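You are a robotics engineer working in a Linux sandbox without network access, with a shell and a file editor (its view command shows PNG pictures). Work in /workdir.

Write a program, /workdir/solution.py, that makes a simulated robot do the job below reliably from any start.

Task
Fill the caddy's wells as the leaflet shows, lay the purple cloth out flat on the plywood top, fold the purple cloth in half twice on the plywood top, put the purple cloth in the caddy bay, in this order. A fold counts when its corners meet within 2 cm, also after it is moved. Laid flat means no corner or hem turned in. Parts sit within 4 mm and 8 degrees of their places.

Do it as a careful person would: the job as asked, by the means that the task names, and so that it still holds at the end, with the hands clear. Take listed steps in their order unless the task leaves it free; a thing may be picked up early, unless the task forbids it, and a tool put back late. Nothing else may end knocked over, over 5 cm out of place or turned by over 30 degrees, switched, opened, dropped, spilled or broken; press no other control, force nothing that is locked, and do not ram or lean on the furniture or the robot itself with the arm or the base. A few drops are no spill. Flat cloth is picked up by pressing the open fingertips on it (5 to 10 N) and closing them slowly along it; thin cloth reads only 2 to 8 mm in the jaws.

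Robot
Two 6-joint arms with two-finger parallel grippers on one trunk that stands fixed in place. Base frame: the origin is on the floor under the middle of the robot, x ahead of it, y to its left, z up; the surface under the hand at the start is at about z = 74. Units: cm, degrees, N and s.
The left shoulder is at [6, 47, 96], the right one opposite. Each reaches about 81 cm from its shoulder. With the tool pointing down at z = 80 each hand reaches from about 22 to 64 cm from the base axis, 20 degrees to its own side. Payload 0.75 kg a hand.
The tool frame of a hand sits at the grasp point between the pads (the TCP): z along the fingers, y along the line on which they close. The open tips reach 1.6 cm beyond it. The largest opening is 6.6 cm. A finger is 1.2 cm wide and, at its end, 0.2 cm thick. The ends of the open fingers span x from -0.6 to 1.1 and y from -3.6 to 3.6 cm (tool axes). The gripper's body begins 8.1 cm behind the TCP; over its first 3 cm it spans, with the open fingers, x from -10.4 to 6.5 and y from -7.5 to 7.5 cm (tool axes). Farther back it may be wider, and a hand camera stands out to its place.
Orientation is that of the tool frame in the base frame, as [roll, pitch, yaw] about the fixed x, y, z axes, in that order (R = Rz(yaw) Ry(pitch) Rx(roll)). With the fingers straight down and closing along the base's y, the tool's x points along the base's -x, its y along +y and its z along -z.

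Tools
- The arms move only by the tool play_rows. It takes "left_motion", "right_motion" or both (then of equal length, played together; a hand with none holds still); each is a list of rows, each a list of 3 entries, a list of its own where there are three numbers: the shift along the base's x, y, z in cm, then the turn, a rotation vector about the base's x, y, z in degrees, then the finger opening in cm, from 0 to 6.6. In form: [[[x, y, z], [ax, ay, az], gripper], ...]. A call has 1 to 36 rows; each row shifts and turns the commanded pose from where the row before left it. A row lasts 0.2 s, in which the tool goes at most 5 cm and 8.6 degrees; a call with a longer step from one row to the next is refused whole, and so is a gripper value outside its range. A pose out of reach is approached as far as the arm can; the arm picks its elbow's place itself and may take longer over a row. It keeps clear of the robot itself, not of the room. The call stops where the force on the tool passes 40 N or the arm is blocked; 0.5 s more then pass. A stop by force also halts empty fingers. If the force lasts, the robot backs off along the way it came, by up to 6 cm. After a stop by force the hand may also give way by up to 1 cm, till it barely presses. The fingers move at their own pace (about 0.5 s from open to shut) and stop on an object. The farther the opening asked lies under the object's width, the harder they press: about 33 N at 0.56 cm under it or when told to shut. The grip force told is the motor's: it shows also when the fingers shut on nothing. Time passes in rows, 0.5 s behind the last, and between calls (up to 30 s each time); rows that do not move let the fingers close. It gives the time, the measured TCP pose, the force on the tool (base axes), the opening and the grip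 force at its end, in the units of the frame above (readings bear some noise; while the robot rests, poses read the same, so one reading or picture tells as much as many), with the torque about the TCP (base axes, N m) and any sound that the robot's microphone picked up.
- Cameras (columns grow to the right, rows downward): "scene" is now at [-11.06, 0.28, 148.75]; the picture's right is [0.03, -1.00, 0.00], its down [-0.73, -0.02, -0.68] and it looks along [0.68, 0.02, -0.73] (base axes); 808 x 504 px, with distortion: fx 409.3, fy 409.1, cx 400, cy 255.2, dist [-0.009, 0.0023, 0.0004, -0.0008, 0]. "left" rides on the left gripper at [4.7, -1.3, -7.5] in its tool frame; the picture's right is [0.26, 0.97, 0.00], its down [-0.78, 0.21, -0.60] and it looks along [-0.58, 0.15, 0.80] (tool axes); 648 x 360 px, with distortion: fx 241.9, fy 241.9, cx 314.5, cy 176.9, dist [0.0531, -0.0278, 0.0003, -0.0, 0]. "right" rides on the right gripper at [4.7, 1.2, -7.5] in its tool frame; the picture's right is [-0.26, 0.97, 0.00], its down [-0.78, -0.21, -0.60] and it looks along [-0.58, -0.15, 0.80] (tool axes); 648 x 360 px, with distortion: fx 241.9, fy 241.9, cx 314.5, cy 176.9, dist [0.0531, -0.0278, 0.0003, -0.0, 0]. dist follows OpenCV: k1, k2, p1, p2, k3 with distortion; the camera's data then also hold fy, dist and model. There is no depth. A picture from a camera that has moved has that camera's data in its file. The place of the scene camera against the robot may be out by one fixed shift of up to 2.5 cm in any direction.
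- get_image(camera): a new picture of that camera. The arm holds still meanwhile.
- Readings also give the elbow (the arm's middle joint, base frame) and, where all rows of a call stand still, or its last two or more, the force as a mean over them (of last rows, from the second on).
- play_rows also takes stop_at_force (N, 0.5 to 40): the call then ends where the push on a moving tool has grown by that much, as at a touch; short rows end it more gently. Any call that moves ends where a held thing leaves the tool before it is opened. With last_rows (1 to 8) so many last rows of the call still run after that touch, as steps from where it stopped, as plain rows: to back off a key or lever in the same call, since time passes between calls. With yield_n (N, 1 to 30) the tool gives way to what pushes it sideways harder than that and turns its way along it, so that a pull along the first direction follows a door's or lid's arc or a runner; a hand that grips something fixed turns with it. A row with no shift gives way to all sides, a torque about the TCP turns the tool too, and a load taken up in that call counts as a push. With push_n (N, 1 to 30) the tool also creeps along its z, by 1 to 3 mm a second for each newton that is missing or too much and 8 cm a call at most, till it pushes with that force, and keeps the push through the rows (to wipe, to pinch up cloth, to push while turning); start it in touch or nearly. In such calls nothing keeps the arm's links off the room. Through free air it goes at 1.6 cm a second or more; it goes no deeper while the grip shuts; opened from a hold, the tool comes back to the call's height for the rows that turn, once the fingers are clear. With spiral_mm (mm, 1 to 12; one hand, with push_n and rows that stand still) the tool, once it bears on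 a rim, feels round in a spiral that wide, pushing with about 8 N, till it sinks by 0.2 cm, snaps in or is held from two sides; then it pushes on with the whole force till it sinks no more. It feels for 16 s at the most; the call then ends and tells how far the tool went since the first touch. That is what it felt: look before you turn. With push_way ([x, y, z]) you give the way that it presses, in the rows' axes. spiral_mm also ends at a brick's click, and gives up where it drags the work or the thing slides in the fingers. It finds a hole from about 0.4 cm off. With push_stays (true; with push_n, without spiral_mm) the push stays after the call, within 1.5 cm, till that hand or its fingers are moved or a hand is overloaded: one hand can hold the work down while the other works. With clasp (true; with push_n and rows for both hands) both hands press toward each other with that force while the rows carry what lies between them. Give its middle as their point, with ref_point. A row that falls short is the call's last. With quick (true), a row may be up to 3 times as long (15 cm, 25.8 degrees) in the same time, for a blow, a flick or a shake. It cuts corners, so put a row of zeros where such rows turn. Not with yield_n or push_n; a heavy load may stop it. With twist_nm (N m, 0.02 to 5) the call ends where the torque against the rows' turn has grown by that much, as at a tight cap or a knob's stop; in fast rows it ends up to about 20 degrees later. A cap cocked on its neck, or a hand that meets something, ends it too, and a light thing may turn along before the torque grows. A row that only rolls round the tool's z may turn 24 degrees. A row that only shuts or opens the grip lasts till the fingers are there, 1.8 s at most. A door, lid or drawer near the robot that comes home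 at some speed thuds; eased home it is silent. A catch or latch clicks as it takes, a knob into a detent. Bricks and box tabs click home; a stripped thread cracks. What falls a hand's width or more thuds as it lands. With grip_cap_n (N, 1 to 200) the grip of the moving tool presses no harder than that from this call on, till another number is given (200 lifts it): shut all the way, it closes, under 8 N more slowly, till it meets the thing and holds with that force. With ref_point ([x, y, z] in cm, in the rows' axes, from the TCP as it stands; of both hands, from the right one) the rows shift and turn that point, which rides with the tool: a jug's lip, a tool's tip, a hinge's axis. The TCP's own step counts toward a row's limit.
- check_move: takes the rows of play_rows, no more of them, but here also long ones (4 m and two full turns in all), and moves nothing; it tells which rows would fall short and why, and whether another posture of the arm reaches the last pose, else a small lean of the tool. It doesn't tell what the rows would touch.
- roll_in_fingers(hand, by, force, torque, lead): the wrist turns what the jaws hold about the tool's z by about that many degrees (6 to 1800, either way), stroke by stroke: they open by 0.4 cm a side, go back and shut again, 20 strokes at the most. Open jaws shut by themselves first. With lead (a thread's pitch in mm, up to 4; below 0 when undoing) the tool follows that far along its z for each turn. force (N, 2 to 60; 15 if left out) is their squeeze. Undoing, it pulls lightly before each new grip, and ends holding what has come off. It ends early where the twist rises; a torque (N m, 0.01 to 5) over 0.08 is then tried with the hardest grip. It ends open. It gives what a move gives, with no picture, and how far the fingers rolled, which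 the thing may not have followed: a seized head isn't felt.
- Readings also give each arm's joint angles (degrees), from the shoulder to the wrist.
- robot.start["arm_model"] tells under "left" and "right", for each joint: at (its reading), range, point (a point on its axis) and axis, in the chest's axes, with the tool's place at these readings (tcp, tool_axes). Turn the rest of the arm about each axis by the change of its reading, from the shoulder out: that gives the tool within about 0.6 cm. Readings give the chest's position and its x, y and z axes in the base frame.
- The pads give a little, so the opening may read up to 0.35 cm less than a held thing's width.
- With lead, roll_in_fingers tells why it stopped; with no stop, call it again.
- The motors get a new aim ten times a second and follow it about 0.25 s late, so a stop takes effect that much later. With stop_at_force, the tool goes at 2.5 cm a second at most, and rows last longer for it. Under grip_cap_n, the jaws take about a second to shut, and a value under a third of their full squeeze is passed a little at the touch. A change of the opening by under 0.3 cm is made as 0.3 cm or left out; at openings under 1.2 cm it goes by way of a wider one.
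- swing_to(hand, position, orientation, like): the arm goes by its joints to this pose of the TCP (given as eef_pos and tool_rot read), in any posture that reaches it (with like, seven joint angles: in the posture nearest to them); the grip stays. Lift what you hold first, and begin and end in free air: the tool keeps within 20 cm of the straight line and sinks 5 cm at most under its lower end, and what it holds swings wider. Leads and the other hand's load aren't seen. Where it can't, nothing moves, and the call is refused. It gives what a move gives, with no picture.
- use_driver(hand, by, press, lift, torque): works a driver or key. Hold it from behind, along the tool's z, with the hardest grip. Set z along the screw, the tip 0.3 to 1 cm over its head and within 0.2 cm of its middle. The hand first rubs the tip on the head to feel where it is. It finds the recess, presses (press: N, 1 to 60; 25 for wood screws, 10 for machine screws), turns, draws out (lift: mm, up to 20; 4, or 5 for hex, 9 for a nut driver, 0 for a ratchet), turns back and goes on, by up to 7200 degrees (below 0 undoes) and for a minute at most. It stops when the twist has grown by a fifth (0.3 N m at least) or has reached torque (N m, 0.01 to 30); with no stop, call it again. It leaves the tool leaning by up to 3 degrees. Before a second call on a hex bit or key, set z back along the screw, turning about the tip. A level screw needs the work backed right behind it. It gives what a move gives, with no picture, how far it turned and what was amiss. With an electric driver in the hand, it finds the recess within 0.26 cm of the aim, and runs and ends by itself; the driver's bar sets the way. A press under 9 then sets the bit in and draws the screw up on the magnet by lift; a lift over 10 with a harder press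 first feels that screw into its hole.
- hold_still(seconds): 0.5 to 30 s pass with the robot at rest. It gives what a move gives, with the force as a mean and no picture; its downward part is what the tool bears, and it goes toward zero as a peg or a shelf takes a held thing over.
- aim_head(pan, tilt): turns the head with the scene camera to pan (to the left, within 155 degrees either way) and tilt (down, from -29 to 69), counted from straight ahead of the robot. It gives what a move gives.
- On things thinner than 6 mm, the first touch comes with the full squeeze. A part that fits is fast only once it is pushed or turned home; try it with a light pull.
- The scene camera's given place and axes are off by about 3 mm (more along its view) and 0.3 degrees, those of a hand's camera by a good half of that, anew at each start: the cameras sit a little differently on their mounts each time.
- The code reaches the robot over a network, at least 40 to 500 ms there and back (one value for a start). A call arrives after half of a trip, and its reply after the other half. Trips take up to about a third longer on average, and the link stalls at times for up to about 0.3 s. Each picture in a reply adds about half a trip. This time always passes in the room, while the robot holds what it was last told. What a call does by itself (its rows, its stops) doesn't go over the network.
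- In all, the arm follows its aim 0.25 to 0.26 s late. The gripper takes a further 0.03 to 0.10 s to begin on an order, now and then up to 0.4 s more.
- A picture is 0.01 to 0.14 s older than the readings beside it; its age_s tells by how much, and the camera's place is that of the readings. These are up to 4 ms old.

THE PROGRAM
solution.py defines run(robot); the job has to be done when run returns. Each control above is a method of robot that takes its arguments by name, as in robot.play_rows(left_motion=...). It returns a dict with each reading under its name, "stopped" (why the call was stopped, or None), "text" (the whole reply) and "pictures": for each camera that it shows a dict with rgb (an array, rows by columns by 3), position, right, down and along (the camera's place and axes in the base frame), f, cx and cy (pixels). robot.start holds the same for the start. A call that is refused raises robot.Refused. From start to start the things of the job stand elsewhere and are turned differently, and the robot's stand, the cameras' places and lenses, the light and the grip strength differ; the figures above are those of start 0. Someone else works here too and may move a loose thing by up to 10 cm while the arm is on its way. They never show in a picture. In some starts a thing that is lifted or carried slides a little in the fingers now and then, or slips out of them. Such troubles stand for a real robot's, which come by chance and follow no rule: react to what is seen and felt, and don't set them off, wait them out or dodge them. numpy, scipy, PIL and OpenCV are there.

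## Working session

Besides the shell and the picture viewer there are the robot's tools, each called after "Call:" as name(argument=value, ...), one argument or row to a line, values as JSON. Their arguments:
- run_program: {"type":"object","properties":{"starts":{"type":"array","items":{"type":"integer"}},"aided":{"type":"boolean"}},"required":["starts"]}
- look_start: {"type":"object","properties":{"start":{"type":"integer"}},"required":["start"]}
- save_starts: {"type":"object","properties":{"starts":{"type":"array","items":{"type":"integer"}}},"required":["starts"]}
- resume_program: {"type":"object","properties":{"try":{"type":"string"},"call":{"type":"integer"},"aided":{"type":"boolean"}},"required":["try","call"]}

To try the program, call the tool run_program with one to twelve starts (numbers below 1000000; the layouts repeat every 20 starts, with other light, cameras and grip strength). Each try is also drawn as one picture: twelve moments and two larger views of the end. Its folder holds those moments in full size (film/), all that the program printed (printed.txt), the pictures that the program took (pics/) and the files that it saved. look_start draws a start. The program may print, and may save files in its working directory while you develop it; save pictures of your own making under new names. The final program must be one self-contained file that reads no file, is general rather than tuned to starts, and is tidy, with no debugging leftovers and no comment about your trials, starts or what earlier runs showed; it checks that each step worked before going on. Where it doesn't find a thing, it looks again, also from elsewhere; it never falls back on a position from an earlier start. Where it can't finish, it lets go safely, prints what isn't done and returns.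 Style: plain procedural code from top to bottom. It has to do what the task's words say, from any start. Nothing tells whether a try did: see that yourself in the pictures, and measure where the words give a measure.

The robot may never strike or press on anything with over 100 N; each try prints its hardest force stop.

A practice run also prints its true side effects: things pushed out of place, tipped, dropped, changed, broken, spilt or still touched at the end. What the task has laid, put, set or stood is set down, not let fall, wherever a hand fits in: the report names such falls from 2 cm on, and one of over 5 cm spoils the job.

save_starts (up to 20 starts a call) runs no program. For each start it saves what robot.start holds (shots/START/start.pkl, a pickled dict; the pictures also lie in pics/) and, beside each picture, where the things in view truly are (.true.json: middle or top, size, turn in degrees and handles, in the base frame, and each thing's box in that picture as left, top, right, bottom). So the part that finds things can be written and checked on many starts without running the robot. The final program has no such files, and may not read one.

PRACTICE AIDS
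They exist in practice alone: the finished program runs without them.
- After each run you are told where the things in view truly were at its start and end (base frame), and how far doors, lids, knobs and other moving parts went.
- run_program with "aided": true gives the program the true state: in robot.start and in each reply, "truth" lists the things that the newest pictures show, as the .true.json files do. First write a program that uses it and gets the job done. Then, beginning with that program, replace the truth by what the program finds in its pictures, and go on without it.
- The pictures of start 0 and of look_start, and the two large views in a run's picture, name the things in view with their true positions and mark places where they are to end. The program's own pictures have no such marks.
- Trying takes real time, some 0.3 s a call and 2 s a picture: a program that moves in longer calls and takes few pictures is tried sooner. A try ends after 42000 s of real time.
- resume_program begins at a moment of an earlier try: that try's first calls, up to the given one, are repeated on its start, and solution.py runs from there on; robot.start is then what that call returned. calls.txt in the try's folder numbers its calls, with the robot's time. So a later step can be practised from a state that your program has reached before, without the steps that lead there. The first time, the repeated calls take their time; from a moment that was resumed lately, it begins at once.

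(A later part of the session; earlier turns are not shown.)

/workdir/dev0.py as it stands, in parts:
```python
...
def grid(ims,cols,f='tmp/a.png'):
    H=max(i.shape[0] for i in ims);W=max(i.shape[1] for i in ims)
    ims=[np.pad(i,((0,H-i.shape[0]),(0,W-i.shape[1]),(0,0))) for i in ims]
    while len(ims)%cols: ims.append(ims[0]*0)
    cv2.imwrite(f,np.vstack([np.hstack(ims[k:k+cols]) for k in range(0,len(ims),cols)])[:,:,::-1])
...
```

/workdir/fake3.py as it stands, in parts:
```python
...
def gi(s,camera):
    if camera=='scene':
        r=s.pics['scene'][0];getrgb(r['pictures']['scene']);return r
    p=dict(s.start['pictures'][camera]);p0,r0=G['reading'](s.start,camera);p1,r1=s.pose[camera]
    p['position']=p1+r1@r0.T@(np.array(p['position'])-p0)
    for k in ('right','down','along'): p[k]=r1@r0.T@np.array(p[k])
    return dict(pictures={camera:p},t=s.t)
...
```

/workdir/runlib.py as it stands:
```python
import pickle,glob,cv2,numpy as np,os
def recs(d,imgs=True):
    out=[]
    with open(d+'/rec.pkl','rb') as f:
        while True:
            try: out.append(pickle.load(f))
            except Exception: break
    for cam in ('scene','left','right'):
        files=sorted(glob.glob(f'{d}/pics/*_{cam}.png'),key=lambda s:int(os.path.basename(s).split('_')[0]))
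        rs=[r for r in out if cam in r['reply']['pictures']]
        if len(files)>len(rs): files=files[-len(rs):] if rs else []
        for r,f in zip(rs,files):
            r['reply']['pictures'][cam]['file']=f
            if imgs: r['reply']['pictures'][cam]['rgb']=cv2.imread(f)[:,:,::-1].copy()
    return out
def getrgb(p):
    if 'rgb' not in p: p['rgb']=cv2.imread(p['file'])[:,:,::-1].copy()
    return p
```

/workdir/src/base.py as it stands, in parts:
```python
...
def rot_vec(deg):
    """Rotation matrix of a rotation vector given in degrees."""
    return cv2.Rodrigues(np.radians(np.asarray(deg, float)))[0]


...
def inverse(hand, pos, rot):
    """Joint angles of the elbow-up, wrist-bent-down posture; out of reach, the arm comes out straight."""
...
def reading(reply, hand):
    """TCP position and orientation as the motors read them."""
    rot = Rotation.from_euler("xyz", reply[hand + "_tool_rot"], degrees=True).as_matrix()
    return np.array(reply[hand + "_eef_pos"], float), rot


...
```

```bash
cd /workdir && cat > txt.py <<'E'
import sys,re
from runlib import *
R=recs('/workdir/runs/'+sys.argv[1],False)
for k in map(int,sys.argv[2:]):
    r=R[k];t=r['reply'].get('text','')
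    keep=[l for l in t.split('\n') if not re.match(r'(left_|chest|head|right_joint|right_elbow|right_ft)',l)]
    a={x:y for x,y in r['args'].items() if 'motion' not in x}
    print(k,r['name'],a,[ (np.round(m[0],2).tolist(),m[2]) for h in ('right_motion','left_motion') for m in r['args'].get(h,[])][:14]);print('   ',' | '.join(keep)[:900])
E
python3 txt.py 021_start12 35 37 39 40 91 93 94 114 116 117; for s in 1 3 6 8 10 12 13 14 15 16 17 19; do echo "== $s"; grep -h " entry \| left \|seated?" runs/021_start$s/log.txt | sed "s/'caddy', //" | cut -c1-170 | head -14; done
```

```text
35 play_rows {} [([-0.09, 0.02, 0.56], 0.0), ([0.0, 0.0, 0.0], 0.0), ([0.0, 0.0, 0.0], 0.0)]
    t: 51.5 | right_eef_pos: [58.58, -8.13, 81.98] | right_tool_rot: [-178.8, 29.6, -149.4] | right_contact_force: [17.0, 14.3, -1.9] | right_mean force: [17.04, 13.53, -0.83] | right_opening: 5.56 | right_gripper_force: 26.7 | right joints allow a turn about the tool's z of: [160.0, -180.0]
37 play_rows {'push_n': 9, 'push_way': [0, 0, -1], 'spiral_mm': 4} [([0.0, 0.0, 0.0], 0.0), ([0.0, 0.0, 0.0], 0.0), ([0.0, 0.0, 0.0], 0.0), ([0.0, 0.0, 0.0], 0.0)]
    t: 71.3 | right_eef_pos: [58.4, -8.29, 79.12] | right_tool_rot: [-179.3, 32.6, -149.3] | right_contact_force: [-7.8, -6.8, 13.4] | right_mean force: [1.4, 1.14, 9.23] | right_opening: 5.49 | right_gripper_force: 25.6 | right joints allow a turn about the tool's z of: [160.0, -190.0] | the right tool went since the first touch: [-0.31, -0.27, -0.36]
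39 play_rows {} [([0.0, 0.0, 0.0], 6.6), ([0.0, 0.0, 0.0], 6.6)]
    t: 73.7 | right_eef_pos: [58.43, -8.31, 79.16] | right_tool_rot: [-179.1, 32.6, -149.3] | right_contact_force: [0.7, 0.3, -0.7] | right_mean force: [1.28, 1.08, 0.46] | right_opening: 6.61 | right_gripper_force: 0.0 | right hand out of reach, approached as far as the arm can: row 1 (row 1: the arm can't take that pose from this posture; short by 0.0 cm and 3.0 degrees) | right joints allow a turn about the tool's z of: [160.0, -190.0]
40 play_rows {} [([-0.73, -0.41, 1.42], 6.6), ([-0.73, -0.41, 1.42], 6.6), ([-0.85, -0.48, 1.65], 6.6), ([-0.85, -0.48, 1.65], 6.6), ([-0.85, -0.48, 1.65], 6.6), ([-0.85, -0.48, 1.65], 6.6), ([0.0, 0.0, 0.0], 6.6)]
    t: 75.7 | right_eef_pos: [53.16, -11.96, 85.34] | right_tool_rot: [-179.1, 32.3, -149.4] | right_contact_force: [12.5, 9.7, -5.6] | right_opening: 6.61 | right_gripper_force: 0.1 | right joints allow a turn about the tool's z of: [160.0, -190.0]
91 play_rows {'push_n': 9, 'push_way': [0, 0, -1], 'spiral_mm': 4} [([0.0, 0.0, 0.0], 0.0), ([0.0, 0.0, 0.0], 0.0), ([0.0, 0.0, 0.0], 0.0), ([0.0, 0.0, 0.0], 0.0)]
    t: 185.3 | right_eef_pos: [57.84, -16.71, 81.28] | right_tool_rot: [-178.4, 12.3, -151.0] | right_contact_force: [8.5, 4.6, 9.1] | right_mean force: [2.7, 1.35, 9.3] | right_opening: 4.38 | right_gripper_force: 26.6 | right joints allow a turn about the tool's z of: [170.0, -170.0] | the right tool went since the first touch: [0.05, -0.03, -0.08]
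93 play_rows {} [([0.0, 0.0, 0.0], 5.48), ([0.0, 0.0, 0.0], 5.48)]
    t: 187.5 | right_eef_pos: [57.73, -16.75, 81.26] | right_tool_rot: [-178.4, 12.1, -151.0] | right_contact_force: [-5.2, -2.6, 0.1] | right_mean force: [-2.05, -1.06, -0.07] | right_opening: 5.46 | right_gripper_force: 0.1 | right hand out of reach, approached as far as the arm can: row 1 (row 1: the arm can't take that pose from this posture; short by 0.0 cm and 3.0 degrees) | right joints allow a turn about the tool's z of: [170.0, -170.0]
94 play_rows {} [([-0.18, -0.08, 1.08], 5.48), ([-0.18, -0.08, 1.08], 5.48), ([-0.27, -0.13, 1.68], 5.48), ([-0.27, -0.13, 1.68], 5.48), ([-0.27, -0.13, 1.68], 5.48), ([0.0, 0.0, 0.0], 5.48)]
    t: 189.3 | right_eef_pos: [55.7, -17.41, 85.72] | right_tool_rot: [-178.5, 11.5, -151.2] | right_contact_force: [14.0, 8.3, -4.8] | right_opening: 5.46 | right_gripper_force: 0.1 | right joints allow a turn about the tool's z of: [170.0, -180.0]
114 play_rows {'push_n': 9, 'push_way': [0, 0, -1], 'spiral_mm': 4} [([0.0, 0.0, 0.0], 0.0), ([0.0, 0.0, 0.0], 0.0), ([0.0, 0.0, 0.0], 0.0), ([0.0, 0.0, 0.0], 0.0)]
    t: 231.7 | right_eef_pos: [57.93, -22.67, 79.12] | right_tool_rot: [-176.5, 0.8, -89.4] | right_contact_force: [4.8, 1.7, 10.2] | right_mean force: [2.49, 1.25, 9.58] | right_opening: 3.64 | right_gripper_force: 27.5 | right joints allow a turn about the tool's z of: [240.0, -110.0] | the right tool went since the first touch: [-0.04, 0.1, -0.03]
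116 play_rows {} [([0.0, 0.0, 0.0], 4.8), ([0.0, 0.0, 0.0], 4.8)]
    t: 233.9 | right_eef_pos: [57.93, -22.7, 79.14] | right_tool_rot: [-176.4, 0.6, -89.4] | right_contact_force: [6.1, 3.4, 0.4] | right_mean force: [7.22, 3.09, 0.37] | right_opening: 4.83 | right_gripper_force: 0.2 | right joints allow a turn about the tool's z of: [240.0, -110.0]
117 play_rows {} [([-0.04, -0.04, 1.4], 4.8), ([-0.04, -0.04, 1.4], 4.8), ([-0.04, -0.02, 1.62], 4.8), ([-0.04, -0.02, 1.62], 4.8), ([-0.04, -0.02, 1.62], 4.8), ([-0.04, -0.02, 1.62], 4.8), ([0.0, 0.0, 0.0], 4.8)]
    t: 235.9 | right_eef_pos: [56.76, -23.45, 85.34] | right_tool_rot: [-179.7, -0.9, -89.9] | right_contact_force: [6.3, 2.7, -6.8] | right_opening: 4.83 | right_gripper_force: 0.1 | right joints allow a turn about the tool's z of: [240.0, -110.0]
== 1
[35 54 141] entry [-0.14, -0.15, 2.52] true ([-0.01, -0.12, 2.5], 1, 0, [51.0, -10.0], -90.0)
[37 73 209] left [-0.0, -0.19, -0.08] [-12.7, -11.7, 15.6] true ([0.09, -0.02, -0.0], 0, 0, [50.9, -10.2], -90.0)
[40 78 221] seated? tin [0.08, -0.29, 0.06] [0.5, -0.11, 0.0] 94 0.82 true ([0.09, -0.02, -0.0], 0, 0, [50.6, -10.5], -90.0)
[58 100 285] entry [0.13, -0.01, 3.8] true ([0.39, 0.51, 3.9], 2, 0, [50.6, -10.5], -90.0)
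[60 118 346] left [0.45, 0.27, 2.61] [7.2, 5.0, 9.6] true ([0.79, 0.71, 2.6], 2, 0, [50.6, -10.5], -90.0)
[66 125 372] entry [-0.23, -0.0, 2.69] true ([0.19, 0.51, 2.6], 1, 0, [50.6, -10.5], -90.0)
[68 143 443] left [0.02, 0.32, 2.5] [-17.4, -11.5, 8.7] true ([0.49, 0.91, 2.6], 0, 0, [50.6, -10.5], -90.0)
[76 152 478] entry [-0.04, -0.12, 2.71] true ([0.39, 0.41, 2.7], 2, 0, [50.6, -10.5], -90.0)
[78 171 545] left [0.66, 0.47, 2.62] [-13.2, -13.6, 9.2] true ([1.19, 1.01, 2.6], 1, 0, [50.6, -10.5], -90.0)
[88 180 582] entry [0.06, -0.07, 3.08] true ([0.49, 0.51, 3.0], 1, 0, [50.6, -10.5], -90.0)
[90 198 648] left [0.59, 0.68, 2.61] [-6.1, -7.4, 9.7] true ([1.09, 1.31, 2.6], 1, 0, [50.6, -10.5], -90.0)
[140 278 876] entry [-0.04, -0.01, 2.79] true ([-0.1, 0.23, 2.9], 1, -1, [50.6, -10.5], -90.0)
[142 284 902] left [0.54, 0.41, 0.68] [2.7, 2.7, 1.3] true ([0.2, -0.37, 0.7], 9, 0, [50.9, -10.3], -90.0)
[145 288 915] seated? green [0.07, 0.17, 0.19] [2.4, 0.85, -0.05] 81 0.9 true ([-0.1, -0.07, 0.1], 2, 0, [50.9, -10.3], -90.0)
== 3
[47 73 204] entry [-0.23, 0.03, 2.98] true ([-0.31, 0.08, 3.0], 0, 0, [36.0, -5.0], -90.0)
[49 85 247] left [-0.23, 1.42, 2.61] [10.2, 9.7, 11.1] true ([-0.31, 1.38, 2.6], 0, 0, [36.0, -4.9], -90.0)
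[57 93 278] entry [-0.06, -0.08, 3.25] true ([-0.11, -0.02, 3.3], 0, 0, [36.0, -5.0], -90.0)
[59 114 358] left [0.25, 0.81, -0.02] [-6.5, -8.1, 9.3] true ([-0.21, 0.08, -0.0], 0, 0, [36.4, -4.2], -90.0)
[62 118 372] seated? tin [-0.42, 0.12, 0.07] [0.18, 0.12, 0.02] 105 0.95 true ([-0.1, -0.04, -0.0], 0, 0, [35.8, -5.0], -89.0)
[79 143 444] entry [-0.12, -0.04, 2.84] true ([-0.12, -0.02, 2.8], 0, 0, [35.8, -5.0], -89.0)
[81 163 517] left [0.1, 0.26, 0.01] [4.1, 3.6, 9.3] true ([-0.12, 0.08, 0.0], 1, 0, [35.9, -4.9], -89.0)
[84 167 530] seated? blue [-0.17, 0.19, 0.08] [0.11, 0.28, 0.04] 99 0.86 true ([-0.12, 0.18, 0.0], 0, 0, [35.9, -4.9], -89.0)
[106 194 618] entry [-0.25, -0.16, 2.73] true ([-0.22, 0.0, 2.9], 0, 0, [35.9, -4.9], -89.0)
[108 214 692] left [0.08, 0.2, -0.04] [14.4, 12.2, 12.3] true ([-0.12, 0.0, 0.0], 1, 0, [36.0, -4.7], -89.0)
[111 218 708] seated? green [-0.18, -0.21, 0.06] [-1.12, -0.68, 0.96] 40 0.56 true ([0.0, -0.07, 0.0], 0, 0, [35.5, -5.0], -90.0)
[132 247 796] entry [-0.2, -0.08, 2.8] true ([0.09, 0.29, 2.7], 1, 0, [35.5, -5.0], -90.0)
[134 265 864] left [0.1, 0.47, 2.71] [8.2, 11.8, 12.0] true ([0.29, 0.69, 2.6], 1, 1, [35.5, -5.0], -90.0)
[141 272 886] entry [-0.18, 0.02, 3.52] true ([0.09, 0.29, 3.4], 1, 0, [35.5, -5.0], -90.0)
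== 6
[34 49 129] entry [-0.05, -0.08, 2.23] true ([-0.11, -0.12, 2.2], 1, 0, [46.0, -20.0], -90.0)
[36 69 191] left [0.34, 0.12, -0.0] [18.1, 11.1, 11.2] true ([-0.11, -0.02, -0.0], 0, 0, [46.4, -19.9], -90.0)
[39 72 203] seated? tin [-0.5, -0.35, -0.09] [-0.99, -1.73, 0.0] 36 0.33 true ([-0.0, -0.24, -0.0], 0, 0, [44.9, -20.4], -89.0)
[88 158 433] entry [-0.21, -0.09, 3.0] true ([-0.12, -0.12, 3.0], 1, 0, [44.9, -20.4], -89.0)
[90 163 449] left [0.25, 0.1, 0.01] [-0.2, 0.2, 2.5] true ([0.08, 0.18, 0.0], 0, 0, [45.1, -20.4], -89.0)
[93 167 457] seated? blue [0.35, 0.1, 0.18] [0.9, -1.42, -0.04] 58 0.5 true ([0.08, 0.18, 0.0], 0, 0, [45.1, -20.4], -89.0)
[110 190 530] entry [-0.05, -0.16, 2.88] true ([-0.03, -0.1, 3.0], 0, 0, [45.1, -20.4], -89.0)
[112 208 608] left [0.57, 0.06, 2.33] [20.4, 7.1, 7.9] true ([0.38, 0.09, 2.5], 4, -1, [45.1, -20.4], -89.0)
[116 212 625] entry [-0.21, 0.12, 2.75] true ([0.5, 0.33, 2.9], 0, 1, [44.6, -20.3], -90.0)
[118 231 701] left [0.78, 0.64, 2.42] [20.7, 8.7, 8.9] true ([0.78, 0.08, 2.6], 1, 1, [45.0, -19.8], -89.0)
[128 240 732] entry [0.19, -0.09, 2.96] true ([0.5, -0.17, 3.1], 0, 1, [44.9, -20.0], -90.0)
[130 258 801] left [0.87, 0.27, 2.37] [20.8, 10.6, 7.8] true ([0.7, 0.03, 2.5], 4, 2, [45.1, -19.9], -90.0)
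[136 263 823] entry [0.02, -0.02, 2.78] true ([0.52, 0.47, 2.9], 0, 2, [44.9, -20.4], -91.0)
[138 281 886] left [0.93, 0.83, 2.46] [17.5, 10.7, 9.4] true ([1.31, 1.28, 2.6], 2, 3, [44.9, -20.4], -91.0)
== 8
[32 62 161] entry [-0.17, -0.14, 2.41] true ([-0.11, 0.08, 2.3], 1, 0, [46.0, -5.0], -90.0)
[34 81 229] left [0.16, 0.12, 0.17] [10.8, 10.2, 4.6] true ([0.1, 0.06, -0.0], 0, 0, [46.2, -4.9], -89.0)
[37 87 245] seated? tin [-0.03, 0.33, 0.1] [-0.12, 0.08, -0.0] 108 0.93 true ([0.1, 0.06, -0.0], 0, 0, [46.1, -4.9], -89.0)
[56 116 319] entry [0.05, 0.15, 3.38] true ([-0.02, -0.02, 3.3], 2, 0, [46.1, -4.9], -89.0)
[58 136 387] left [0.09, 0.06, 0.04] [4.3, 3.0, 7.1] true ([0.08, 0.08, 0.0], 0, 0, [46.2, -5.0], -89.0)
[61 140 399] seated? blue [0.19, 0.25, 0.04] [0.22, -0.26, 0.01] 99 0.86 true ([0.08, 0.08, 0.0], 0, 0, [46.2, -5.0], -89.0)
[78 176 499] entry [0.17, -0.01, 0.98] true ([-16.24, 10.78, 1.0], 1, 29, [46.2, -5.0], -89.0)
[80 178 506] left [0.18, 0.01, 0.02] [0.7, 1.1, 5.5] true ([-16.14, 10.88, 0.0], 1, 29, [46.2, -5.0], -89.0)
[95 205 588] entry [-0.2, 0.05, 2.4] true ([-0.22, 0.1, 2.5], 3, -1, [46.2, -5.0], -89.0)
[97 226 663] left [0.22, 0.52, -0.1] [10.3, 3.3, 10.2] true ([-0.2, 0.13, 0.0], 1, 0, [46.5, -4.6], -90.0)
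[100 231 678] seated? green [0.1, -0.02, 0.11] [1.48, 0.22, -0.49] 20 0.25 true ([-0.14, -0.12, 0.0], 0, 0, [45.6, -4.7], -92.0)
[156 338 942] entry [0.07, -0.18, 0.56] true ([-12.31, -6.81, 0.6], 1, -11, [45.6, -4.7], -92.0)
[158 340 950] left [0.21, -0.11, 0.03] [0.8, 0.2, 8.5] true ([-12.21, -6.81, -0.0], 1, -11, [45.6, -4.7], -92.0)
[174 367 1026] entry [-0.06, 0.02, 2.68] true ([0.15, 0.13, 2.7], 2, -4, [45.6, -4.7], -92.0)
== 10
[33 52 133] entry [0.07, -0.04, 2.75] true ([0.09, -0.02, 2.7], 1, 0, [46.0, -10.0], -90.0)
[35 72 203] left [0.54, 0.38, 0.04] [-1.7, -3.3, 9.4] true ([0.09, 0.18, -0.0], 0, 0, [46.4, -9.9], -90.0)
[38 77 218] seated? tin [-0.49, -0.29, 0.09] [0.31, -0.16, 0.01] 103 0.93 true ([0.1, 0.06, -0.0], 0, 0, [45.5, -10.6], -89.0)
[56 102 288] entry [-0.16, -0.02, 2.68] true ([0.48, 0.37, 2.6], 1, 0, [45.5, -10.6], -89.0)
[58 120 353] left [0.4, 0.44, 2.64] [-12.6, -10.0, 10.7] true ([0.59, 0.47, 2.6], 5, 0, [45.5, -10.6], -89.0)
[65 127 379] entry [-0.07, 0.16, 3.22] true ([0.49, 0.47, 3.1], 1, 0, [45.5, -10.5], -89.0)
[67 145 446] left [0.66, 0.88, 2.7] [16.3, 13.1, 9.3] true ([0.89, 0.76, 2.6], 5, 0, [45.5, -10.5], -89.0)
[79 158 499] entry [-3.75, -2.2, 2.91] true ([-0.07, 0.3, 2.8], 1, 0, [42.3, -11.9], -93.0)
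[81 172 552] left [-3.24, -2.35, 2.44] [12.5, 8.2, 4.1] true ([-0.43, -0.42, 2.3], 11, 0, [42.4, -11.9], -93.0)
[93 186 610] entry [-6.2, -4.23, 2.66] true ([-0.62, -0.38, 2.6], 0, 0, [40.6, -12.7], -96.0)
[95 203 675] left [-6.44, -4.54, 2.66] [-18.2, -10.3, 6.9] true ([-0.7, -0.59, 2.6], 3, 0, [40.6, -12.7], -96.0)
[133 264 840] entry [0.01, -0.07, 2.95] true ([-0.08, 0.06, 3.1], 1, 1, [40.6, -12.7], -96.0)
[135 284 914] left [0.16, 0.05, -0.19] [11.1, 5.4, 9.6] true ([0.11, 0.18, 0.0], 0, 0, [40.6, -12.8], -96.0)
[138 289 926] seated? green [-0.06, 0.11, 0.05] [0.39, 0.5, 1.19] 80 1.0 true ([0.01, 0.17, 0.0], 0, 0, [40.6, -12.8], -96.0)
== 12
[36 52 148] entry [-0.27, -0.23, 2.56] true ([-0.21, -0.22, 2.5], 3, 0, [46.0, -15.0], -90.0)
[38 71 220] left [-0.31, -0.29, 0.03] [-7.8, -6.8, 13.4] true ([-0.11, -0.02, -0.0], 0, 0, [45.8, -15.3], -90.0)
[41 76 234] seated? tin [-0.11, 0.15, 0.22] [-1.02, 0.09, -0.0] 11 0.1 true ([-0.1, -0.14, -0.0], 0, 0, [44.4, -16.5], -89.0)
[90 166 477] entry [0.05, -0.1, 3.63] true ([-0.02, -0.12, 3.6], 0, 0, [44.4, -16.5], -89.0)
[92 185 549] left [0.03, -0.14, 0.0] [8.5, 4.6, 9.1] true ([0.08, 0.08, 0.0], 0, 0, [44.4, -16.7], -89.0)
[95 189 562] seated? blue [-0.0, -0.13, 0.08] [0.17, 0.79, 0.02] 106 0.91 true ([0.08, 0.08, 0.0], 0, 0, [44.4, -16.7], -89.0)
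[113 213 633] entry [0.05, -0.1, 2.85] true ([0.18, -0.0, 3.0], 0, -1, [44.4, -16.7], -89.0)
[115 232 709] left [0.19, 0.12, -0.13] [4.8, 1.7, 10.2] true ([-0.22, 0.1, 0.0], 1, 0, [44.8, -16.7], -89.0)
[118 236 725] seated? green [-0.13, -0.25, 0.06] [0.5, -0.12, 0.42] 75 0.9 true ([0.1, -0.07, 0.0], 0, 0, [44.3, -16.6], -90.0)
[137 260 797] entry [-0.12, -0.2, 2.7] true ([-0.11, -0.21, 2.6], 1, 0, [44.3, -16.6], -90.0)
[139 280 879] left [0.18, 0.13, 0.09] [9.4, 6.1, 12.2] true ([0.09, 0.09, -0.0], 1, 0, [44.4, -16.7], -90.0)
[142 284 892] seated? red [0.27, 0.12, 0.18] [0.51, -1.48, 0.32] 83 0.91 true ([-0.01, 0.09, -0.0], 0, 0, [44.4, -16.7], -90.0)
[160 309 971] entry [-0.07, -0.23, 2.39] true ([-0.01, 0.01, 2.2], 1, 0, [44.4, -16.7], -90.0)
[162 328 1063] left [0.61, 0.04, 0.15] [14.5, 9.5, 7.8] true ([-0.11, -0.09, 0.0], 1, 0, [44.8, -16.3], -90.0)
== 13
[34 50 135] entry [-0.08, -0.03, 2.47] true ([-0.11, -0.02, 2.4], 0, 0, [46.0, -15.0], -90.0)
[36 70 211] left [0.24, 0.18, 0.04] [6.2, 3.7, 10.4] true ([-0.12, 0.0, -0.0], 0, 0, [46.2, -14.6], -91.0)
[39 74 226] seated? tin [-0.04, 0.09, 0.63] [1.17, -3.19, 0.01] 21 0.18 true ([-0.13, 0.13, -0.0], 0, 0, [43.9, -16.3], -92.0)
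[96 162 463] entry [-0.09, -0.01, 2.73] true ([-0.18, 0.06, 2.7], 2, 0, [43.9, -16.3], -92.0)
[98 182 535] left [0.18, 0.13, -0.02] [15.8, 10.5, 9.2] true ([-0.09, -0.06, 0.0], 0, 0, [44.0, -16.3], -91.0)
[101 186 545] seated? blue [0.14, 0.17, 0.05] [1.37, -0.88, 0.05] 94 0.82 true ([-0.19, -0.06, 0.0], 0, 0, [44.0, -16.3], -91.0)
[124 214 634] entry [-0.34, -0.03, 2.76] true ([-0.37, -0.05, 2.9], 0, 0, [44.0, -16.3], -91.0)
[126 233 707] left [0.25, 0.01, 2.23] [13.4, 5.8, 10.9] true ([0.03, -0.04, 2.4], 3, -1, [44.0, -16.3], -91.0)
[133 239 732] entry [-0.18, 0.12, 2.89] true ([0.46, 0.1, 3.0], 0, 1, [43.4, -16.1], -92.0)
[135 257 800] left [0.55, 0.61, 2.41] [-12.5, -7.3, 9.3] true ([0.65, 0.31, 2.6], 1, 0, [43.9, -15.8], -92.0)
[146 268 838] entry [-0.06, 0.05, 3.65] true ([0.47, -0.2, 3.8], 1, 0, [43.6, -15.8], -92.0)
[148 287 903] left [0.73, 0.12, 2.4] [17.7, 11.2, 9.5] true ([0.77, -0.19, 2.5], 4, 1, [43.8, -15.8], -92.0)
[156 293 931] entry [-0.21, 0.17, 2.95] true ([0.87, 1.0, 3.1], 0, 2, [43.2, -16.5], -94.0)
[158 312 996] left [0.54, -0.28, 2.55] [14.9, 9.3, 9.1] true ([1.51, 0.44, 2.6], 3, 4, [43.2, -16.5], -94.0)
== 14
[34 56 149] entry [-0.2, -0.1, 2.11] true ([-0.11, 0.08, 2.0], 1, 0, [46.0, -5.0], -90.0)
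[36 75 215] left [-0.1, -0.05, 0.06] [-13.7, -11.0, 16.2] true ([-0.11, -0.02, -0.0], 0, 0, [46.1, -4.9], -90.0)
[39 80 228] seated? tin [-0.08, -0.08, 0.26] [2.11, -2.7, 0.02] 84 0.74 true ([-0.11, -0.02, -0.0], 0, 0, [45.9, -5.1], -90.0)
[59 104 300] entry [-0.19, -0.12, 3.05] true ([-0.01, 0.11, 3.0], 0, 0, [45.9, -5.1], -90.0)
[61 108 320] left [-0.12, -0.1, 0.06] [8.0, 5.1, 1.1] true ([0.09, 0.21, 0.1], 2, 0, [46.0, -5.0], -90.0)
[64 112 332] seated? blue [-0.06, -0.03, 0.04] [0.52, 0.1, -0.01] 90 0.78 true ([0.09, 0.11, 0.0], 0, 0, [46.0, -5.0], -90.0)
[84 141 421] entry [0.22, 0.15, 3.5] true ([0.13, 0.06, 3.6], 2, -1, [45.8, -5.2], -91.0)
[86 161 498] left [1.22, 0.42, 2.46] [-17.9, -9.2, 12.9] true ([0.52, 0.27, 2.5], 5, 0, [46.0, -5.0], -91.0)
[93 168 524] entry [0.03, -0.17, 2.74] true ([-0.03, -0.31, 2.8], 1, 1, [45.4, -5.1], -92.0)
[95 188 600] left [0.74, 0.07, 2.56] [-15.5, -7.2, 12.9] true ([0.75, 0.31, 2.6], 2, 4, [45.2, -5.4], -92.0)
[103 196 633] entry [0.1, 0.03, 3.01] true ([0.0, -0.09, 3.1], 0, 1, [44.9, -5.3], -93.0)
[105 216 718] left [1.27, 0.79, 2.62] [-15.1, -4.5, 8.6] true ([0.64, 0.51, 2.7], 2, 3, [45.1, -5.3], -92.0)
[109 220 737] entry [-0.02, 0.17, 2.37] true ([0.01, -0.29, 2.3], 6, 0, [44.5, -5.4], -93.0)
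[111 233 786] left [0.4, 0.68, 1.83] [-1.7, 0.0, -0.2] true ([-0.19, -1.42, 1.5], 22, 0, [44.9, -5.4], -92.0)
== 15
[33 51 137] entry [-0.08, -0.1, 2.67] true ([-0.01, -0.12, 2.6], 1, 0, [36.0, -15.0], -90.0)
[35 70 202] left [0.46, -0.09, 0.06] [15.3, 10.0, 8.3] true ([0.09, -0.02, -0.0], 0, 0, [36.2, -15.0], -90.0)
[38 74 211] seated? tin [-0.14, -0.27, 0.07] [0.67, -1.26, 0.06] 32 0.37 true ([0.09, -0.02, -0.0], 0, 0, [35.3, -15.7], -90.0)
[86 150 414] entry [-0.12, -0.13, 2.96] true ([-0.11, 0.01, 2.9], 1, 0, [35.3, -15.7], -90.0)
[88 169 483] left [-0.04, -0.01, 0.04] [10.7, 6.6, 10.0] true ([-0.01, 0.01, 0.0], 0, 0, [35.3, -15.7], -90.0)
[91 172 497] seated? blue [-0.13, -0.2, 0.04] [-0.82, 0.48, 0.06] 84 0.79 true ([-0.11, -0.09, 0.0], 1, 0, [35.3, -15.7], -90.0)
[117 212 625] entry [-0.08, -0.11, 2.86] true ([-0.07, -0.15, 3.0], 0, 1, [44.8, -37.4], -138.0)
[119 231 709] left [0.16, -0.07, -0.13] [10.6, 1.1, 9.8] true ([0.07, -0.01, 0.0], 0, 0, [44.8, -37.4], -138.0)
[122 235 718] seated? green [0.03, 0.13, 0.27] [0.63, -0.25, -1.97] 93 0.99 true ([-0.08, -0.01, 0.0], 0, -3, [44.8, -37.4], -138.0)
[138 256 775] entry [0.11, -0.15, 2.96] true ([0.26, -0.08, 2.9], 0, -1, [44.8, -37.4], -138.0)
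[140 274 835] left [0.25, -0.08, 2.54] [-15.5, -4.4, 11.2] true ([0.18, 0.13, 2.5], 0, 0, [44.8, -37.5], -138.0)
[142 275 841] entry [0.24, -0.04, 2.59] true ([0.18, 0.13, 2.5], 0, 0, [44.8, -37.5], -138.0)
[144 283 871] left [-0.49, -0.01, 0.17] [-8.6, -1.8, 1.2] true ([0.01, 0.14, 0.1], 2, -1, [44.1, -37.5], -137.0)
[147 287 882] seated? red [0.19, 0.14, -0.46] [1.42, -3.69, 0.21] 37 0.46 true ([0.08, 0.07, -0.0], 0, -1, [44.1, -37.5], -137.0)
== 16
[35 63 162] entry [-0.07, -0.19, 2.66] true ([0.09, -0.12, 2.6], 1, 0, [41.0, -5.0], -90.0)
[37 83 237] left [0.35, 0.34, 0.09] [8.0, 6.9, 10.3] true ([0.09, 0.08, -0.0], 0, 0, [41.3, -4.7], -90.0)
[40 88 253] seated? tin [-0.12, -0.02, -0.83] [-1.69, 1.68, 0.02] 32 0.3 true ([0.12, 0.03, -0.0], 0, 0, [39.8, -6.2], -88.0)
[62 127 358] entry [-0.04, -0.0, 3.11] true ([-0.08, 0.04, 3.0], 0, 0, [39.8, -6.1], -88.0)
[64 144 414] left [-0.19, -0.07, 0.18] [0.2, -0.8, -0.3] true ([-0.08, 0.04, -0.0], 0, 0, [39.7, -6.2], -88.0)
[67 149 430] seated? tin [-0.1, 0.14, -0.02] [0.76, -0.17, 0.01] 100 0.89 true ([-0.08, 0.04, -0.0], 0, 0, [39.7, -6.2], -88.0)
[81 172 496] entry [-0.1, -0.07, 2.36] true ([0.07, 0.05, 2.3], 2, 0, [39.7, -6.2], -88.0)
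[83 193 570] left [-0.05, 0.1, 0.07] [8.7, 8.4, 10.2] true ([-0.03, 0.05, 0.0], 0, 0, [40.0, -6.0], -88.0)
[86 197 582] seated? blue [0.01, 0.23, 0.07] [0.73, 0.31, 0.05] 90 0.78 true ([-0.03, 0.05, 0.0], 0, 0, [40.0, -6.0], -88.0)
[104 226 667] entry [-0.2, 0.1, 2.46] true ([-0.04, 0.07, 2.6], 0, 0, [40.0, -6.0], -88.0)
[106 237 711] left [0.22, 0.57, 1.93] [-5.2, -2.6, -0.7] true ([-0.11, -0.97, 2.0], 14, -1, [40.2, -5.7], -87.0)
[109 242 724] entry [0.03, 0.12, 2.6] true ([-0.18, -0.36, 2.6], 1, 0, [40.2, -5.8], -87.0)
[111 249 753] left [-0.09, 0.9, 1.14] [-8.9, -6.4, -0.7] true ([-0.29, 1.48, 1.4], 24, 0, [40.2, -6.3], -88.0)
[113 252 765] entry [0.03, 0.03, 3.53] true ([-0.02, 0.77, 3.8], 26, 0, [40.1, -6.3], -88.0)
== 17
[33 60 151] entry [-0.15, 0.03, 3.21] true ([-0.21, -0.02, 3.2], 3, 0, [51.0, -10.0], -90.0)
[35 65 169] left [-0.02, -0.05, -0.12] [2.6, 1.6, -0.1] true ([0.09, 0.08, -0.0], 0, 0, [50.9, -10.0], -90.0)
[38 70 182] seated? tin [-0.0, -0.05, 0.1] [-0.12, -0.07, 0.0] 110 0.96 true ([0.09, 0.08, -0.0], 0, 0, [50.9, -10.0], -90.0)
[57 98 262] entry [0.04, 0.08, 4.16] true ([0.09, 0.11, 0.1], 3, 0, [50.9, -10.0], -90.0)
[59 116 327] left [-0.34, -0.09, 4.66] [-15.6, -10.1, 9.7] true ([0.19, 0.21, 0.1], 4, 0, [50.6, -10.2], -90.0)
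[68 126 367] entry [-0.29, -0.24, 2.88] true ([-0.11, -0.09, 0.0], 0, 0, [50.5, -10.2], -90.0)
[116 230 670] entry [-0.16, -0.12, 2.48] true ([0.03, 0.16, 2.5], 3, -1, [49.7, -10.9], -91.0)
[118 236 694] left [0.19, -0.14, 1.58] [-6.0, -2.8, 1.7] true ([1.43, -0.02, 1.4], 23, 0, [49.5, -10.9], -91.0)
[123 241 719] entry [-0.02, -0.07, 2.7] true ([1.25, 0.23, 2.9], 15, 1, [49.2, -10.9], -92.0)
[125 261 794] left [0.5, 0.03, 2.56] [-12.5, -9.0, 12.9] true ([1.15, 0.33, 2.6], 0, 3, [49.2, -10.9], -92.0)
[133 270 829] entry [-0.15, 0.06, 3.11] true ([0.35, 0.4, 3.1], 1, 1, [49.2, -10.9], -92.0)
[135 288 902] left [0.13, 0.14, 2.58] [-13.1, -10.0, 13.9] true ([0.55, 0.41, 2.6], 1, 2, [49.2, -10.9], -92.0)
[146 300 946] entry [-0.15, -0.08, 3.02] true ([0.25, 0.3, 3.0], 1, 1, [49.2, -10.9], -92.0)
[148 319 1026] left [-0.52, 0.38, 1.29] [-7.7, -6.5, 1.5] true ([-1.55, 0.23, 1.1], 32, -1, [49.6, -10.5], -92.0)
== 19
[49 83 226] entry [-0.23, -0.15, 2.58] true ([-0.01, -0.02, 2.5], 1, 0, [45.9, -5.0], -90.0)
[51 102 285] left [0.53, 0.48, 2.57] [-13.8, -13.0, 12.2] true ([0.39, 0.38, 2.5], 8, 0, [46.0, -5.0], -90.0)
[63 119 343] entry [-8.27, -7.4, 2.27] true ([-0.51, -0.52, 2.0], 21, 0, [38.2, -12.0], -90.0)
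[65 138 416] left [-7.15, -6.05, 1.74] [17.0, 16.5, 7.7] true ([-0.31, -0.42, 1.5], 21, 0, [38.8, -11.0], -90.0)
[77 153 473] entry [-11.76, -10.81, 1.94] true ([-0.21, -0.22, 2.1], 17, 0, [34.8, -15.3], -90.0)
[79 159 496] left [-11.15, -9.95, 0.64] [-12.4, -11.0, -0.3] true ([-0.11, -0.02, 0.4], 9, 0, [35.0, -14.9], -90.0)
[82 163 506] seated? tin [0.0, 0.0, 0.0] [0.0, 0.0, 0.0] 0 0.0 true ([0.09, 0.08, -0.0], 0, 0, [35.0, -14.9], -90.0)
[125 236 709] entry [-0.21, -0.13, 2.68] true ([-0.21, -0.19, 2.6], 1, 0, [35.0, -14.9], -90.0)
[127 248 749] left [-1.75, -1.72, 1.47] [1.6, 1.6, 1.1] true ([0.91, 0.75, 1.2], 14, 0, [33.6, -15.9], -93.0)
[134 256 776] entry [-0.18, 0.05, 3.26] true ([0.69, 0.71, 3.2], 2, 0, [34.3, -15.5], -90.0)
[136 275 837] left [0.55, 0.56, 2.65] [6.2, 5.9, 10.1] true ([0.49, 0.41, 2.6], 12, 0, [34.3, -15.5], -90.0)
[144 286 876] entry [-0.29, -0.12, 2.98] true ([0.49, 0.51, 2.9], 1, 0, [34.3, -15.5], -90.0)
[146 305 953] left [0.26, 0.24, 2.66] [3.9, 6.8, 10.8] true ([0.49, 0.51, 2.6], 6, 0, [34.3, -15.5], -90.0)
[154 313 981] entry [-0.14, -0.03, 3.05] true ([0.59, 0.61, 2.9], 0, 0, [34.3, -15.5], -90.0)
```

```bash
cd /workdir && cat dev0.py | head -30; cat > t20.py <<'E'
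import sys
from dev0 import *
from runlib import *
np.set_printoptions(precision=2,suppress=True,linewidth=200)
def track(run,hand='right',upto=None,show=True):
    R=recs('/workdir/runs/'+run,False)
    pos,rot=reading(R[0]['reply'],hand);out=[]
    for k,r in enumerate(R[:upto]):
        if r['name']!='play_rows': continue
        rows=r['args'].get(hand+'_motion')
        if not rows: continue
        qs=[inverse(hand,pos,rot)]
        for a,b,g in rows:
            pos=pos+a;rot=rot_vec(b)@rot;qs.append(inverse(hand,pos,rot))
        p,ro=reading(r['reply'],hand);q=inverse(hand,p,ro)
        rest=0
        for a,b,g in rows[::-1]:
            if np.any(a) or np.any(b): break
            rest+=1
        qs=np.array(qs);last=qs[-1]-qs[max(0,len(qs)-rest-3)]
        opt={x:y for x,y in r['args'].items() if 'motion' not in x}
        if show: print(k,'%.1f'%r['t'],len(rows),rest,'dp',p-pos,'dq',q-qs[-1],'mv',last,np.array(r['reply'][hand+'_contact_force']),opt or '',r['reply']['stopped'] or '')
        out.append((k,rest,p-pos,q-qs[-1],last))
    return out
if __name__=='__main__': track(sys.argv[1],upto=int(sys.argv[2]))
E
python3 t20.py 021_start12 60
```

```text
import time,types,sys,lib0,pickle
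from runlib import *
for _f in open('/workdir/src/ORDER').read().split(): exec(compile(open(f'/workdir/src/{_f}.py').read(),_f+'.py','exec'))
np.set_printoptions(precision=2,suppress=True,linewidth=200)
def note(*a): pass
def grid(ims,cols,f='tmp/a.png'):
    H=max(i.shape[0] for i in ims);W=max(i.shape[1] for i in ims)
    ims=[np.pad(i,((0,H-i.shape[0]),(0,W-i.shape[1]),(0,0))) for i in ims]
    while len(ims)%cols: ims.append(ims[0]*0)
    cv2.imwrite(f,np.vstack([np.hstack(ims[k:k+cols]) for k in range(0,len(ims),cols)])[:,:,::-1])
def cloth_tile(cam,t,label,size=260,half=24,shift=0):
    o=outline_of(cam,74.3)
    if o is None: return np.zeros((size,size,3),np.uint8)
    c=(o.max(0)+o.min(0))/2;cell=2*half/size
    im=top_view(cam,cam['rgb'],(c[0]-half,c[0]+half-cell/2),(c[1]-half,c[1]+half-cell/2),74.3,cell)[0][::-1,::-1].copy()
    im=np.clip(im*(150/max(np.percentile(im.mean(2),80),1)),0,255).astype(np.uint8)
    px=lambda p:tuple(int(round(v)) for v in (size-1-(p[1]-c[1]+half)/cell,size-1-(p[0]-c[0]+half)/cell))
    for p in o[::4]: cv2.circle(im,px(p),0,(255,255,255),-1)
    for k in tips_of(o):
        cv2.line(im,px(k['xy']),px(k['xy']+direction(k['inward'])*2),(255,0,0),1);cv2.putText(im,'%d'%k['angle'],px(k['xy']-direction(k['inward'])*2+[-.5,1.5]),0,.33,(0,0,0),1)
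    if t:
        for j,p in enumerate(np.array(t['own_corners'])+shift): cv2.circle(im,px(p),3,(0,255,0),1)
    cv2.putText(im,'%s %.2f/%s'%(label,area_of(o)/784,t['lies_open'] if t else ''),(3,12),0,.42,(255,255,0),1)
    return im
def cloth_of(r):
    t=[t for t in r['reply'].get('truth',[]) if t['name']=='purple cloth'];return t[0] if t else None
def square_tile(cam,t,label,size=260,half=26):
    o=outline_of(cam,74.3)
    im=cloth_tile(cam,t,label,size,half)
    if o is None: return im
1 3.0 12 0 dp [-0.04  0.06 -0.18] dq [-0.35  0.52 -0.12  0.54  0.57 -0.35] mv [-11.04  -0.34  -0.96   0.02   1.17 -11.01] [ 0.7 -0.2 -6.8]  
4 8.8 18 2 dp [-0.4  -0.15 -0.14] dq [-0.03 -0.4   0.81  0.5   0.07 -0.34] mv [ 9.06  4.35 -2.62 -0.06 -3.22  4.57] [-10.6  -7.8  -1.2]  
6 11.9 11 2 dp [-0.16 -0.36 -0.21] dq [ 0.07 -0.52  1.39 -0.62 -0.39 -0.1 ] mv [ 1.41  5.14 -7.55 -2.01  4.25 16.07] [-14.1 -15.4  -4.2]  
8 14.5 8 2 dp [ 0.03 -0.07 -0.63] dq [ 0.11  0.9   0.03 -0.55  0.19  0.37] mv [  6.17 -10.02  17.62  -9.21 -10.51   2.22] [ 6.1 11.8 -1.3]  
10 17.1 8 2 dp [-0.09 -0.    0.22] dq [-0.07 -0.46 -0.17  1.08  0.5  -1.09] mv [ -6.47 -13.39  13.73   7.67  -9.87 -21.15] [5.1 6.6 0.7]  
12 19.7 9 2 dp [-0.29 -0.16 -0.  ] dq [-0.49 -0.11  0.19  0.51  1.01 -0.3 ] mv [ -9.24  10.05  -9.91  14.     7.76 -28.03] [-9.9 -0.7 -1.7]  
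14 22.2 8 2 dp [-0.34 -0.17 -0.19] dq [-0.41  0.14  0.16  1.12  0.94 -0.41] mv [  5.51   9.69 -16.34  -9.56   9.72   2.05] [-16.9  -7.2  -3.4]  
16 26.7 18 1 dp [ 0.25  0.15 -0.15] dq [ 0.2   0.71 -0.5  -0.59  0.07  0.25] mv [ 2.35 -4.54  3.79 -1.36  0.85 16.76] [9.3 8.5 2.9]  
18 29.6 11 1 dp [ 0.17 -0.03  0.29] dq [-0.5   0.68 -1.12  0.78  1.01 -0.42] mv [-13.9   -3.38   3.21   1.44  -0.16 -22.96] [ 9.1 -3.5  3.8]  
21 34.9 8 1 dp [-0.09  0.07  0.66] dq [-0.47 -0.95 -0.7  -0.37  2.23  0.33] mv [ -1.56   1.46  10.15   8.6  -11.57 -13.77] [ 2.  -1.   4.6]  
23 36.9 5 2 dp [-0.07 -0.02  0.54] dq [-1.17 -0.96 -0.24 -0.7   2.24  0.14] mv [  6.59  11.38   0.93  12.28 -11.91  -8.71] [ 0.8 -2.1  4.7]  
25 38.7 5 2 dp [-0.25  0.08  0.51] dq [-1.09 -1.18  0.19 -2.34  2.07  1.63] mv [ 2.83  5.68 -0.55 10.35 -4.21 -8.74] [-3.9 -0.5  4.9]  
26 39.9 2 2 dp [-0.17  0.07  0.49] dq [-1.02 -1.1   0.21 -1.49  1.85  0.96] mv [0. 0. 0. 0. 0. 0.] [-3.4 -0.7  7.6] {'grip_cap_n': 25} 
27 41.7 6 0 dp [-0.5   0.04 -0.17] dq [-1.32  0.32  0.17  1.31  1.81 -1.62] mv [  1.97  -8.72  -5.1  -12.21  10.24  16.56] [-0.5 -0.5 -9. ]  
28 45.3 15 1 dp [-0.37  0.04 -0.58] dq [ 0.13  0.08  0.81  0.42 -0.33 -0.4 ] mv [  7.73   7.76 -10.68  -4.5    0.9   12.54] [-14.3 -10.6  -1.7]  
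30 47.1 5 1 dp [-0.21 -0.08 -0.11] dq [-0.1  -0.39  0.87  0.62 -0.25 -0.49] mv [ -0.07   2.67   8.12  -0.5  -10.76   1.  ] [3.5 2.3 3.3]  
31 48.7 5 2 dp [-0.22 -0.08 -0.04] dq [-0.07 -0.5   1.    0.54 -0.36 -0.39] mv [-0.02  1.23  0.85 -0.13 -2.07  0.22] [2.4 1.8 3. ]  
33 50.1 3 2 dp [-0.19 -0.1  -0.61] dq [-0.12 -0.06  1.26  0.58 -1.11 -0.4 ] mv [-0.04 -0.54  0.53 -0.03 -0.76  0.09] [8.7 7.6 0.5]  
35 51.5 3 2 dp [-0.29 -0.14 -1.04] dq [-0.07  0.36  1.23  0.47 -1.18 -0.23] mv [ 0.12 -3.44  6.95 -1.21 -7.45  1.32] [17.  14.3 -1.9]  
37 71.3 4 4 dp [-0.47 -0.3  -3.9 ] dq [ -0.17   1.03   6.95  -0.86 -10.57   1.26] mv [0. 0. 0. 0. 0. 0.] [-7.8 -6.8 13.4] {'push_n': 9, 'push_way': [0, 0, -1], 'spiral_mm': 4} 
39 73.7 2 2 dp [-0.44 -0.32 -3.86] dq [ -0.13   1.03   6.86  -1.24 -10.44   1.61] mv [0. 0. 0. 0. 0. 0.] [ 0.7  0.3 -0.7]  
40 75.7 7 1 dp [-0.83 -1.23 -7.13] dq [ -0.67   1.96  12.11  -2.36 -16.29   2.74] mv [ 0.37 -6.1   4.3  -0.01  1.83  0.16] [12.5  9.7 -5.6]  
42 78.2 9 1 dp [-0.41 -0.91 -5.73] dq [  1.45  -2.92  14.53  -3.53 -13.02   2.53] mv [ 1.8  -9.05  3.89  1.13 11.87 13.51] [7.  8.  1.5]  
44 81.2 11 1 dp [-0.47 -0.8  -5.39] dq [ -4.85  -1.44  11.63   3.89 -11.5   -5.08] mv [-13.03  -4.04   3.92   0.68  -1.03 -21.92] [ 8.6 -2.5  2.6]  
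47 89.5 24 1 dp [-1.23 -1.11 -5.98] dq [-0.39  2.79  5.21  0.86 -2.43  0.54] mv [ 5.06  5.46 -4.25 -0.37 -2.36 -9.69] [-13.1 -10.2   0.3]  
49 95.8 23 1 dp [-1.15 -1.11 -7.31] dq [ -0.38  -2.8   19.69   0.11 -18.39   0.35] mv [-0.36  0.01 -0.08  1.15  0.11 14.39] [19.  14.6 -3.2]  
51 98.4 9 1 dp [-0.54 -0.76 -5.76] dq [  1.65  -2.73  14.35  -3.3  -12.8    2.79] mv [  2.07 -12.5   10.89  -0.     4.71  14.58] [8.  8.7 2.7]  
53 101.3 11 1 dp [-0.51 -1.03 -5.35] dq [ -5.48  -1.33  11.47   4.08 -11.4   -5.63] mv [-13.03  -4.04   3.92   0.68  -1.03 -21.92] [ 8.6 -2.2  2.7]  
56 109.2 24 1 dp [-1.18 -1.09 -5.92] dq [-0.42  3.02  4.66  0.94 -2.02  0.44] mv [ 5.06  5.43 -4.2  -0.37 -2.38 -9.7 ] [-9.2 -7.5  1.9]  
58 115.4 23 1 dp [-1.12 -1.06 -7.4 ] dq [ -0.39  -2.76  19.84   0.24 -18.79   0.46] mv [-0.36  0.05 -0.16  1.15  0.14 14.38] [19.4 14.9 -3. ]  
```

```bash
cd /workdir && cat > pp.py <<'E'
# pp.py RUN:rec ... : tile the pictures of those records
import sys
from dev0 import *
ims=[];C={}
for a in sys.argv[2:]:
    run,k=a.split(':');R=C.setdefault(run,None) or recs('/workdir/runs/'+run,False);C[run]=R
    for kk in k.split(','):
        p=getrgb(next(iter(R[int(kk)]['reply']['pictures'].values())));im=p['rgb'].copy()
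        if im.shape[0]>400: im=cv2.resize(im,(577,360))
        cv2.putText(im,run+':'+kk,(4,14),0,.5,(255,255,0),1);ims.append(im)
grid(ims,int(sys.argv[1]))
E
grep -n "well \|entry" runs/021_start1/log.txt | cut -c1-150 | head -14; python3 pp.py 3 021_start12:29,32,41,87,90,95,110,113,118,131,135,142
```

```text
37:[31 49 125] well 70 0.86 caddy moved [0.04, -0.02, 0.0] -0.01 shift [0.06, -0.03, 0.16]
41:[35 54 141] well 32 0.97 caddy moved [0.02, -0.01, 0.0] 0.09 shift [0.01, -0.01, 0.05]
42:[35 54 141] entry [-0.14, -0.15, 2.52] true ([-0.01, -0.12, 2.5], 1, 0, 'caddy', [51.0, -10.0], -90.0)
61:[55 95 271] well 27 1.0 caddy moved [-0.21, -0.29, 0.0] -0.64 shift [-0.09, -0.12, -0.01]
64:[58 100 285] well 0 0.0 caddy moved [0.0, 0.0, 0.0] -0.01 shift [0.0, -0.0, 0.0]
65:[58 100 285] entry [0.13, -0.01, 3.8] true ([0.39, 0.51, 3.9], 2, 0, 'caddy', [50.6, -10.5], -90.0)
73:[64 122 363] well 22 0.71 caddy moved [-0.15, -0.18, 0.0] -0.27 shift [-0.07, -0.08, -0.14]
76:[66 125 372] well 22 0.65 caddy moved [-0.14, -0.18, 0.0] -0.21 shift [-0.08, -0.07, -0.14]
77:[66 125 372] entry [-0.23, -0.0, 2.69] true ([0.19, 0.51, 2.6], 1, 0, 'caddy', [50.6, -10.5], -90.0)
85:[72 147 460] well 25 0.74 caddy moved [-0.1, -0.09, 0.0] -0.24 shift [-0.06, -0.06, -0.22]
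90:[76 152 478] well 22 0.76 caddy moved [-0.17, -0.16, 0.0] -0.22 shift [-0.08, -0.08, -0.14]
91:[76 152 478] entry [-0.04, -0.12, 2.71] true ([0.39, 0.41, 2.7], 2, 0, 'caddy', [50.6, -10.5], -90.0)
99:[82 175 562] well 27 0.73 caddy moved [-0.2, -0.15, 0.0] 0.14 shift [-0.07, -0.07, -0.17]
104:[86 179 575] well 22 0.81 caddy moved [-0.16, -0.15, 0.0] -0.18 shift [-0.08, -0.07, -0.14]
```

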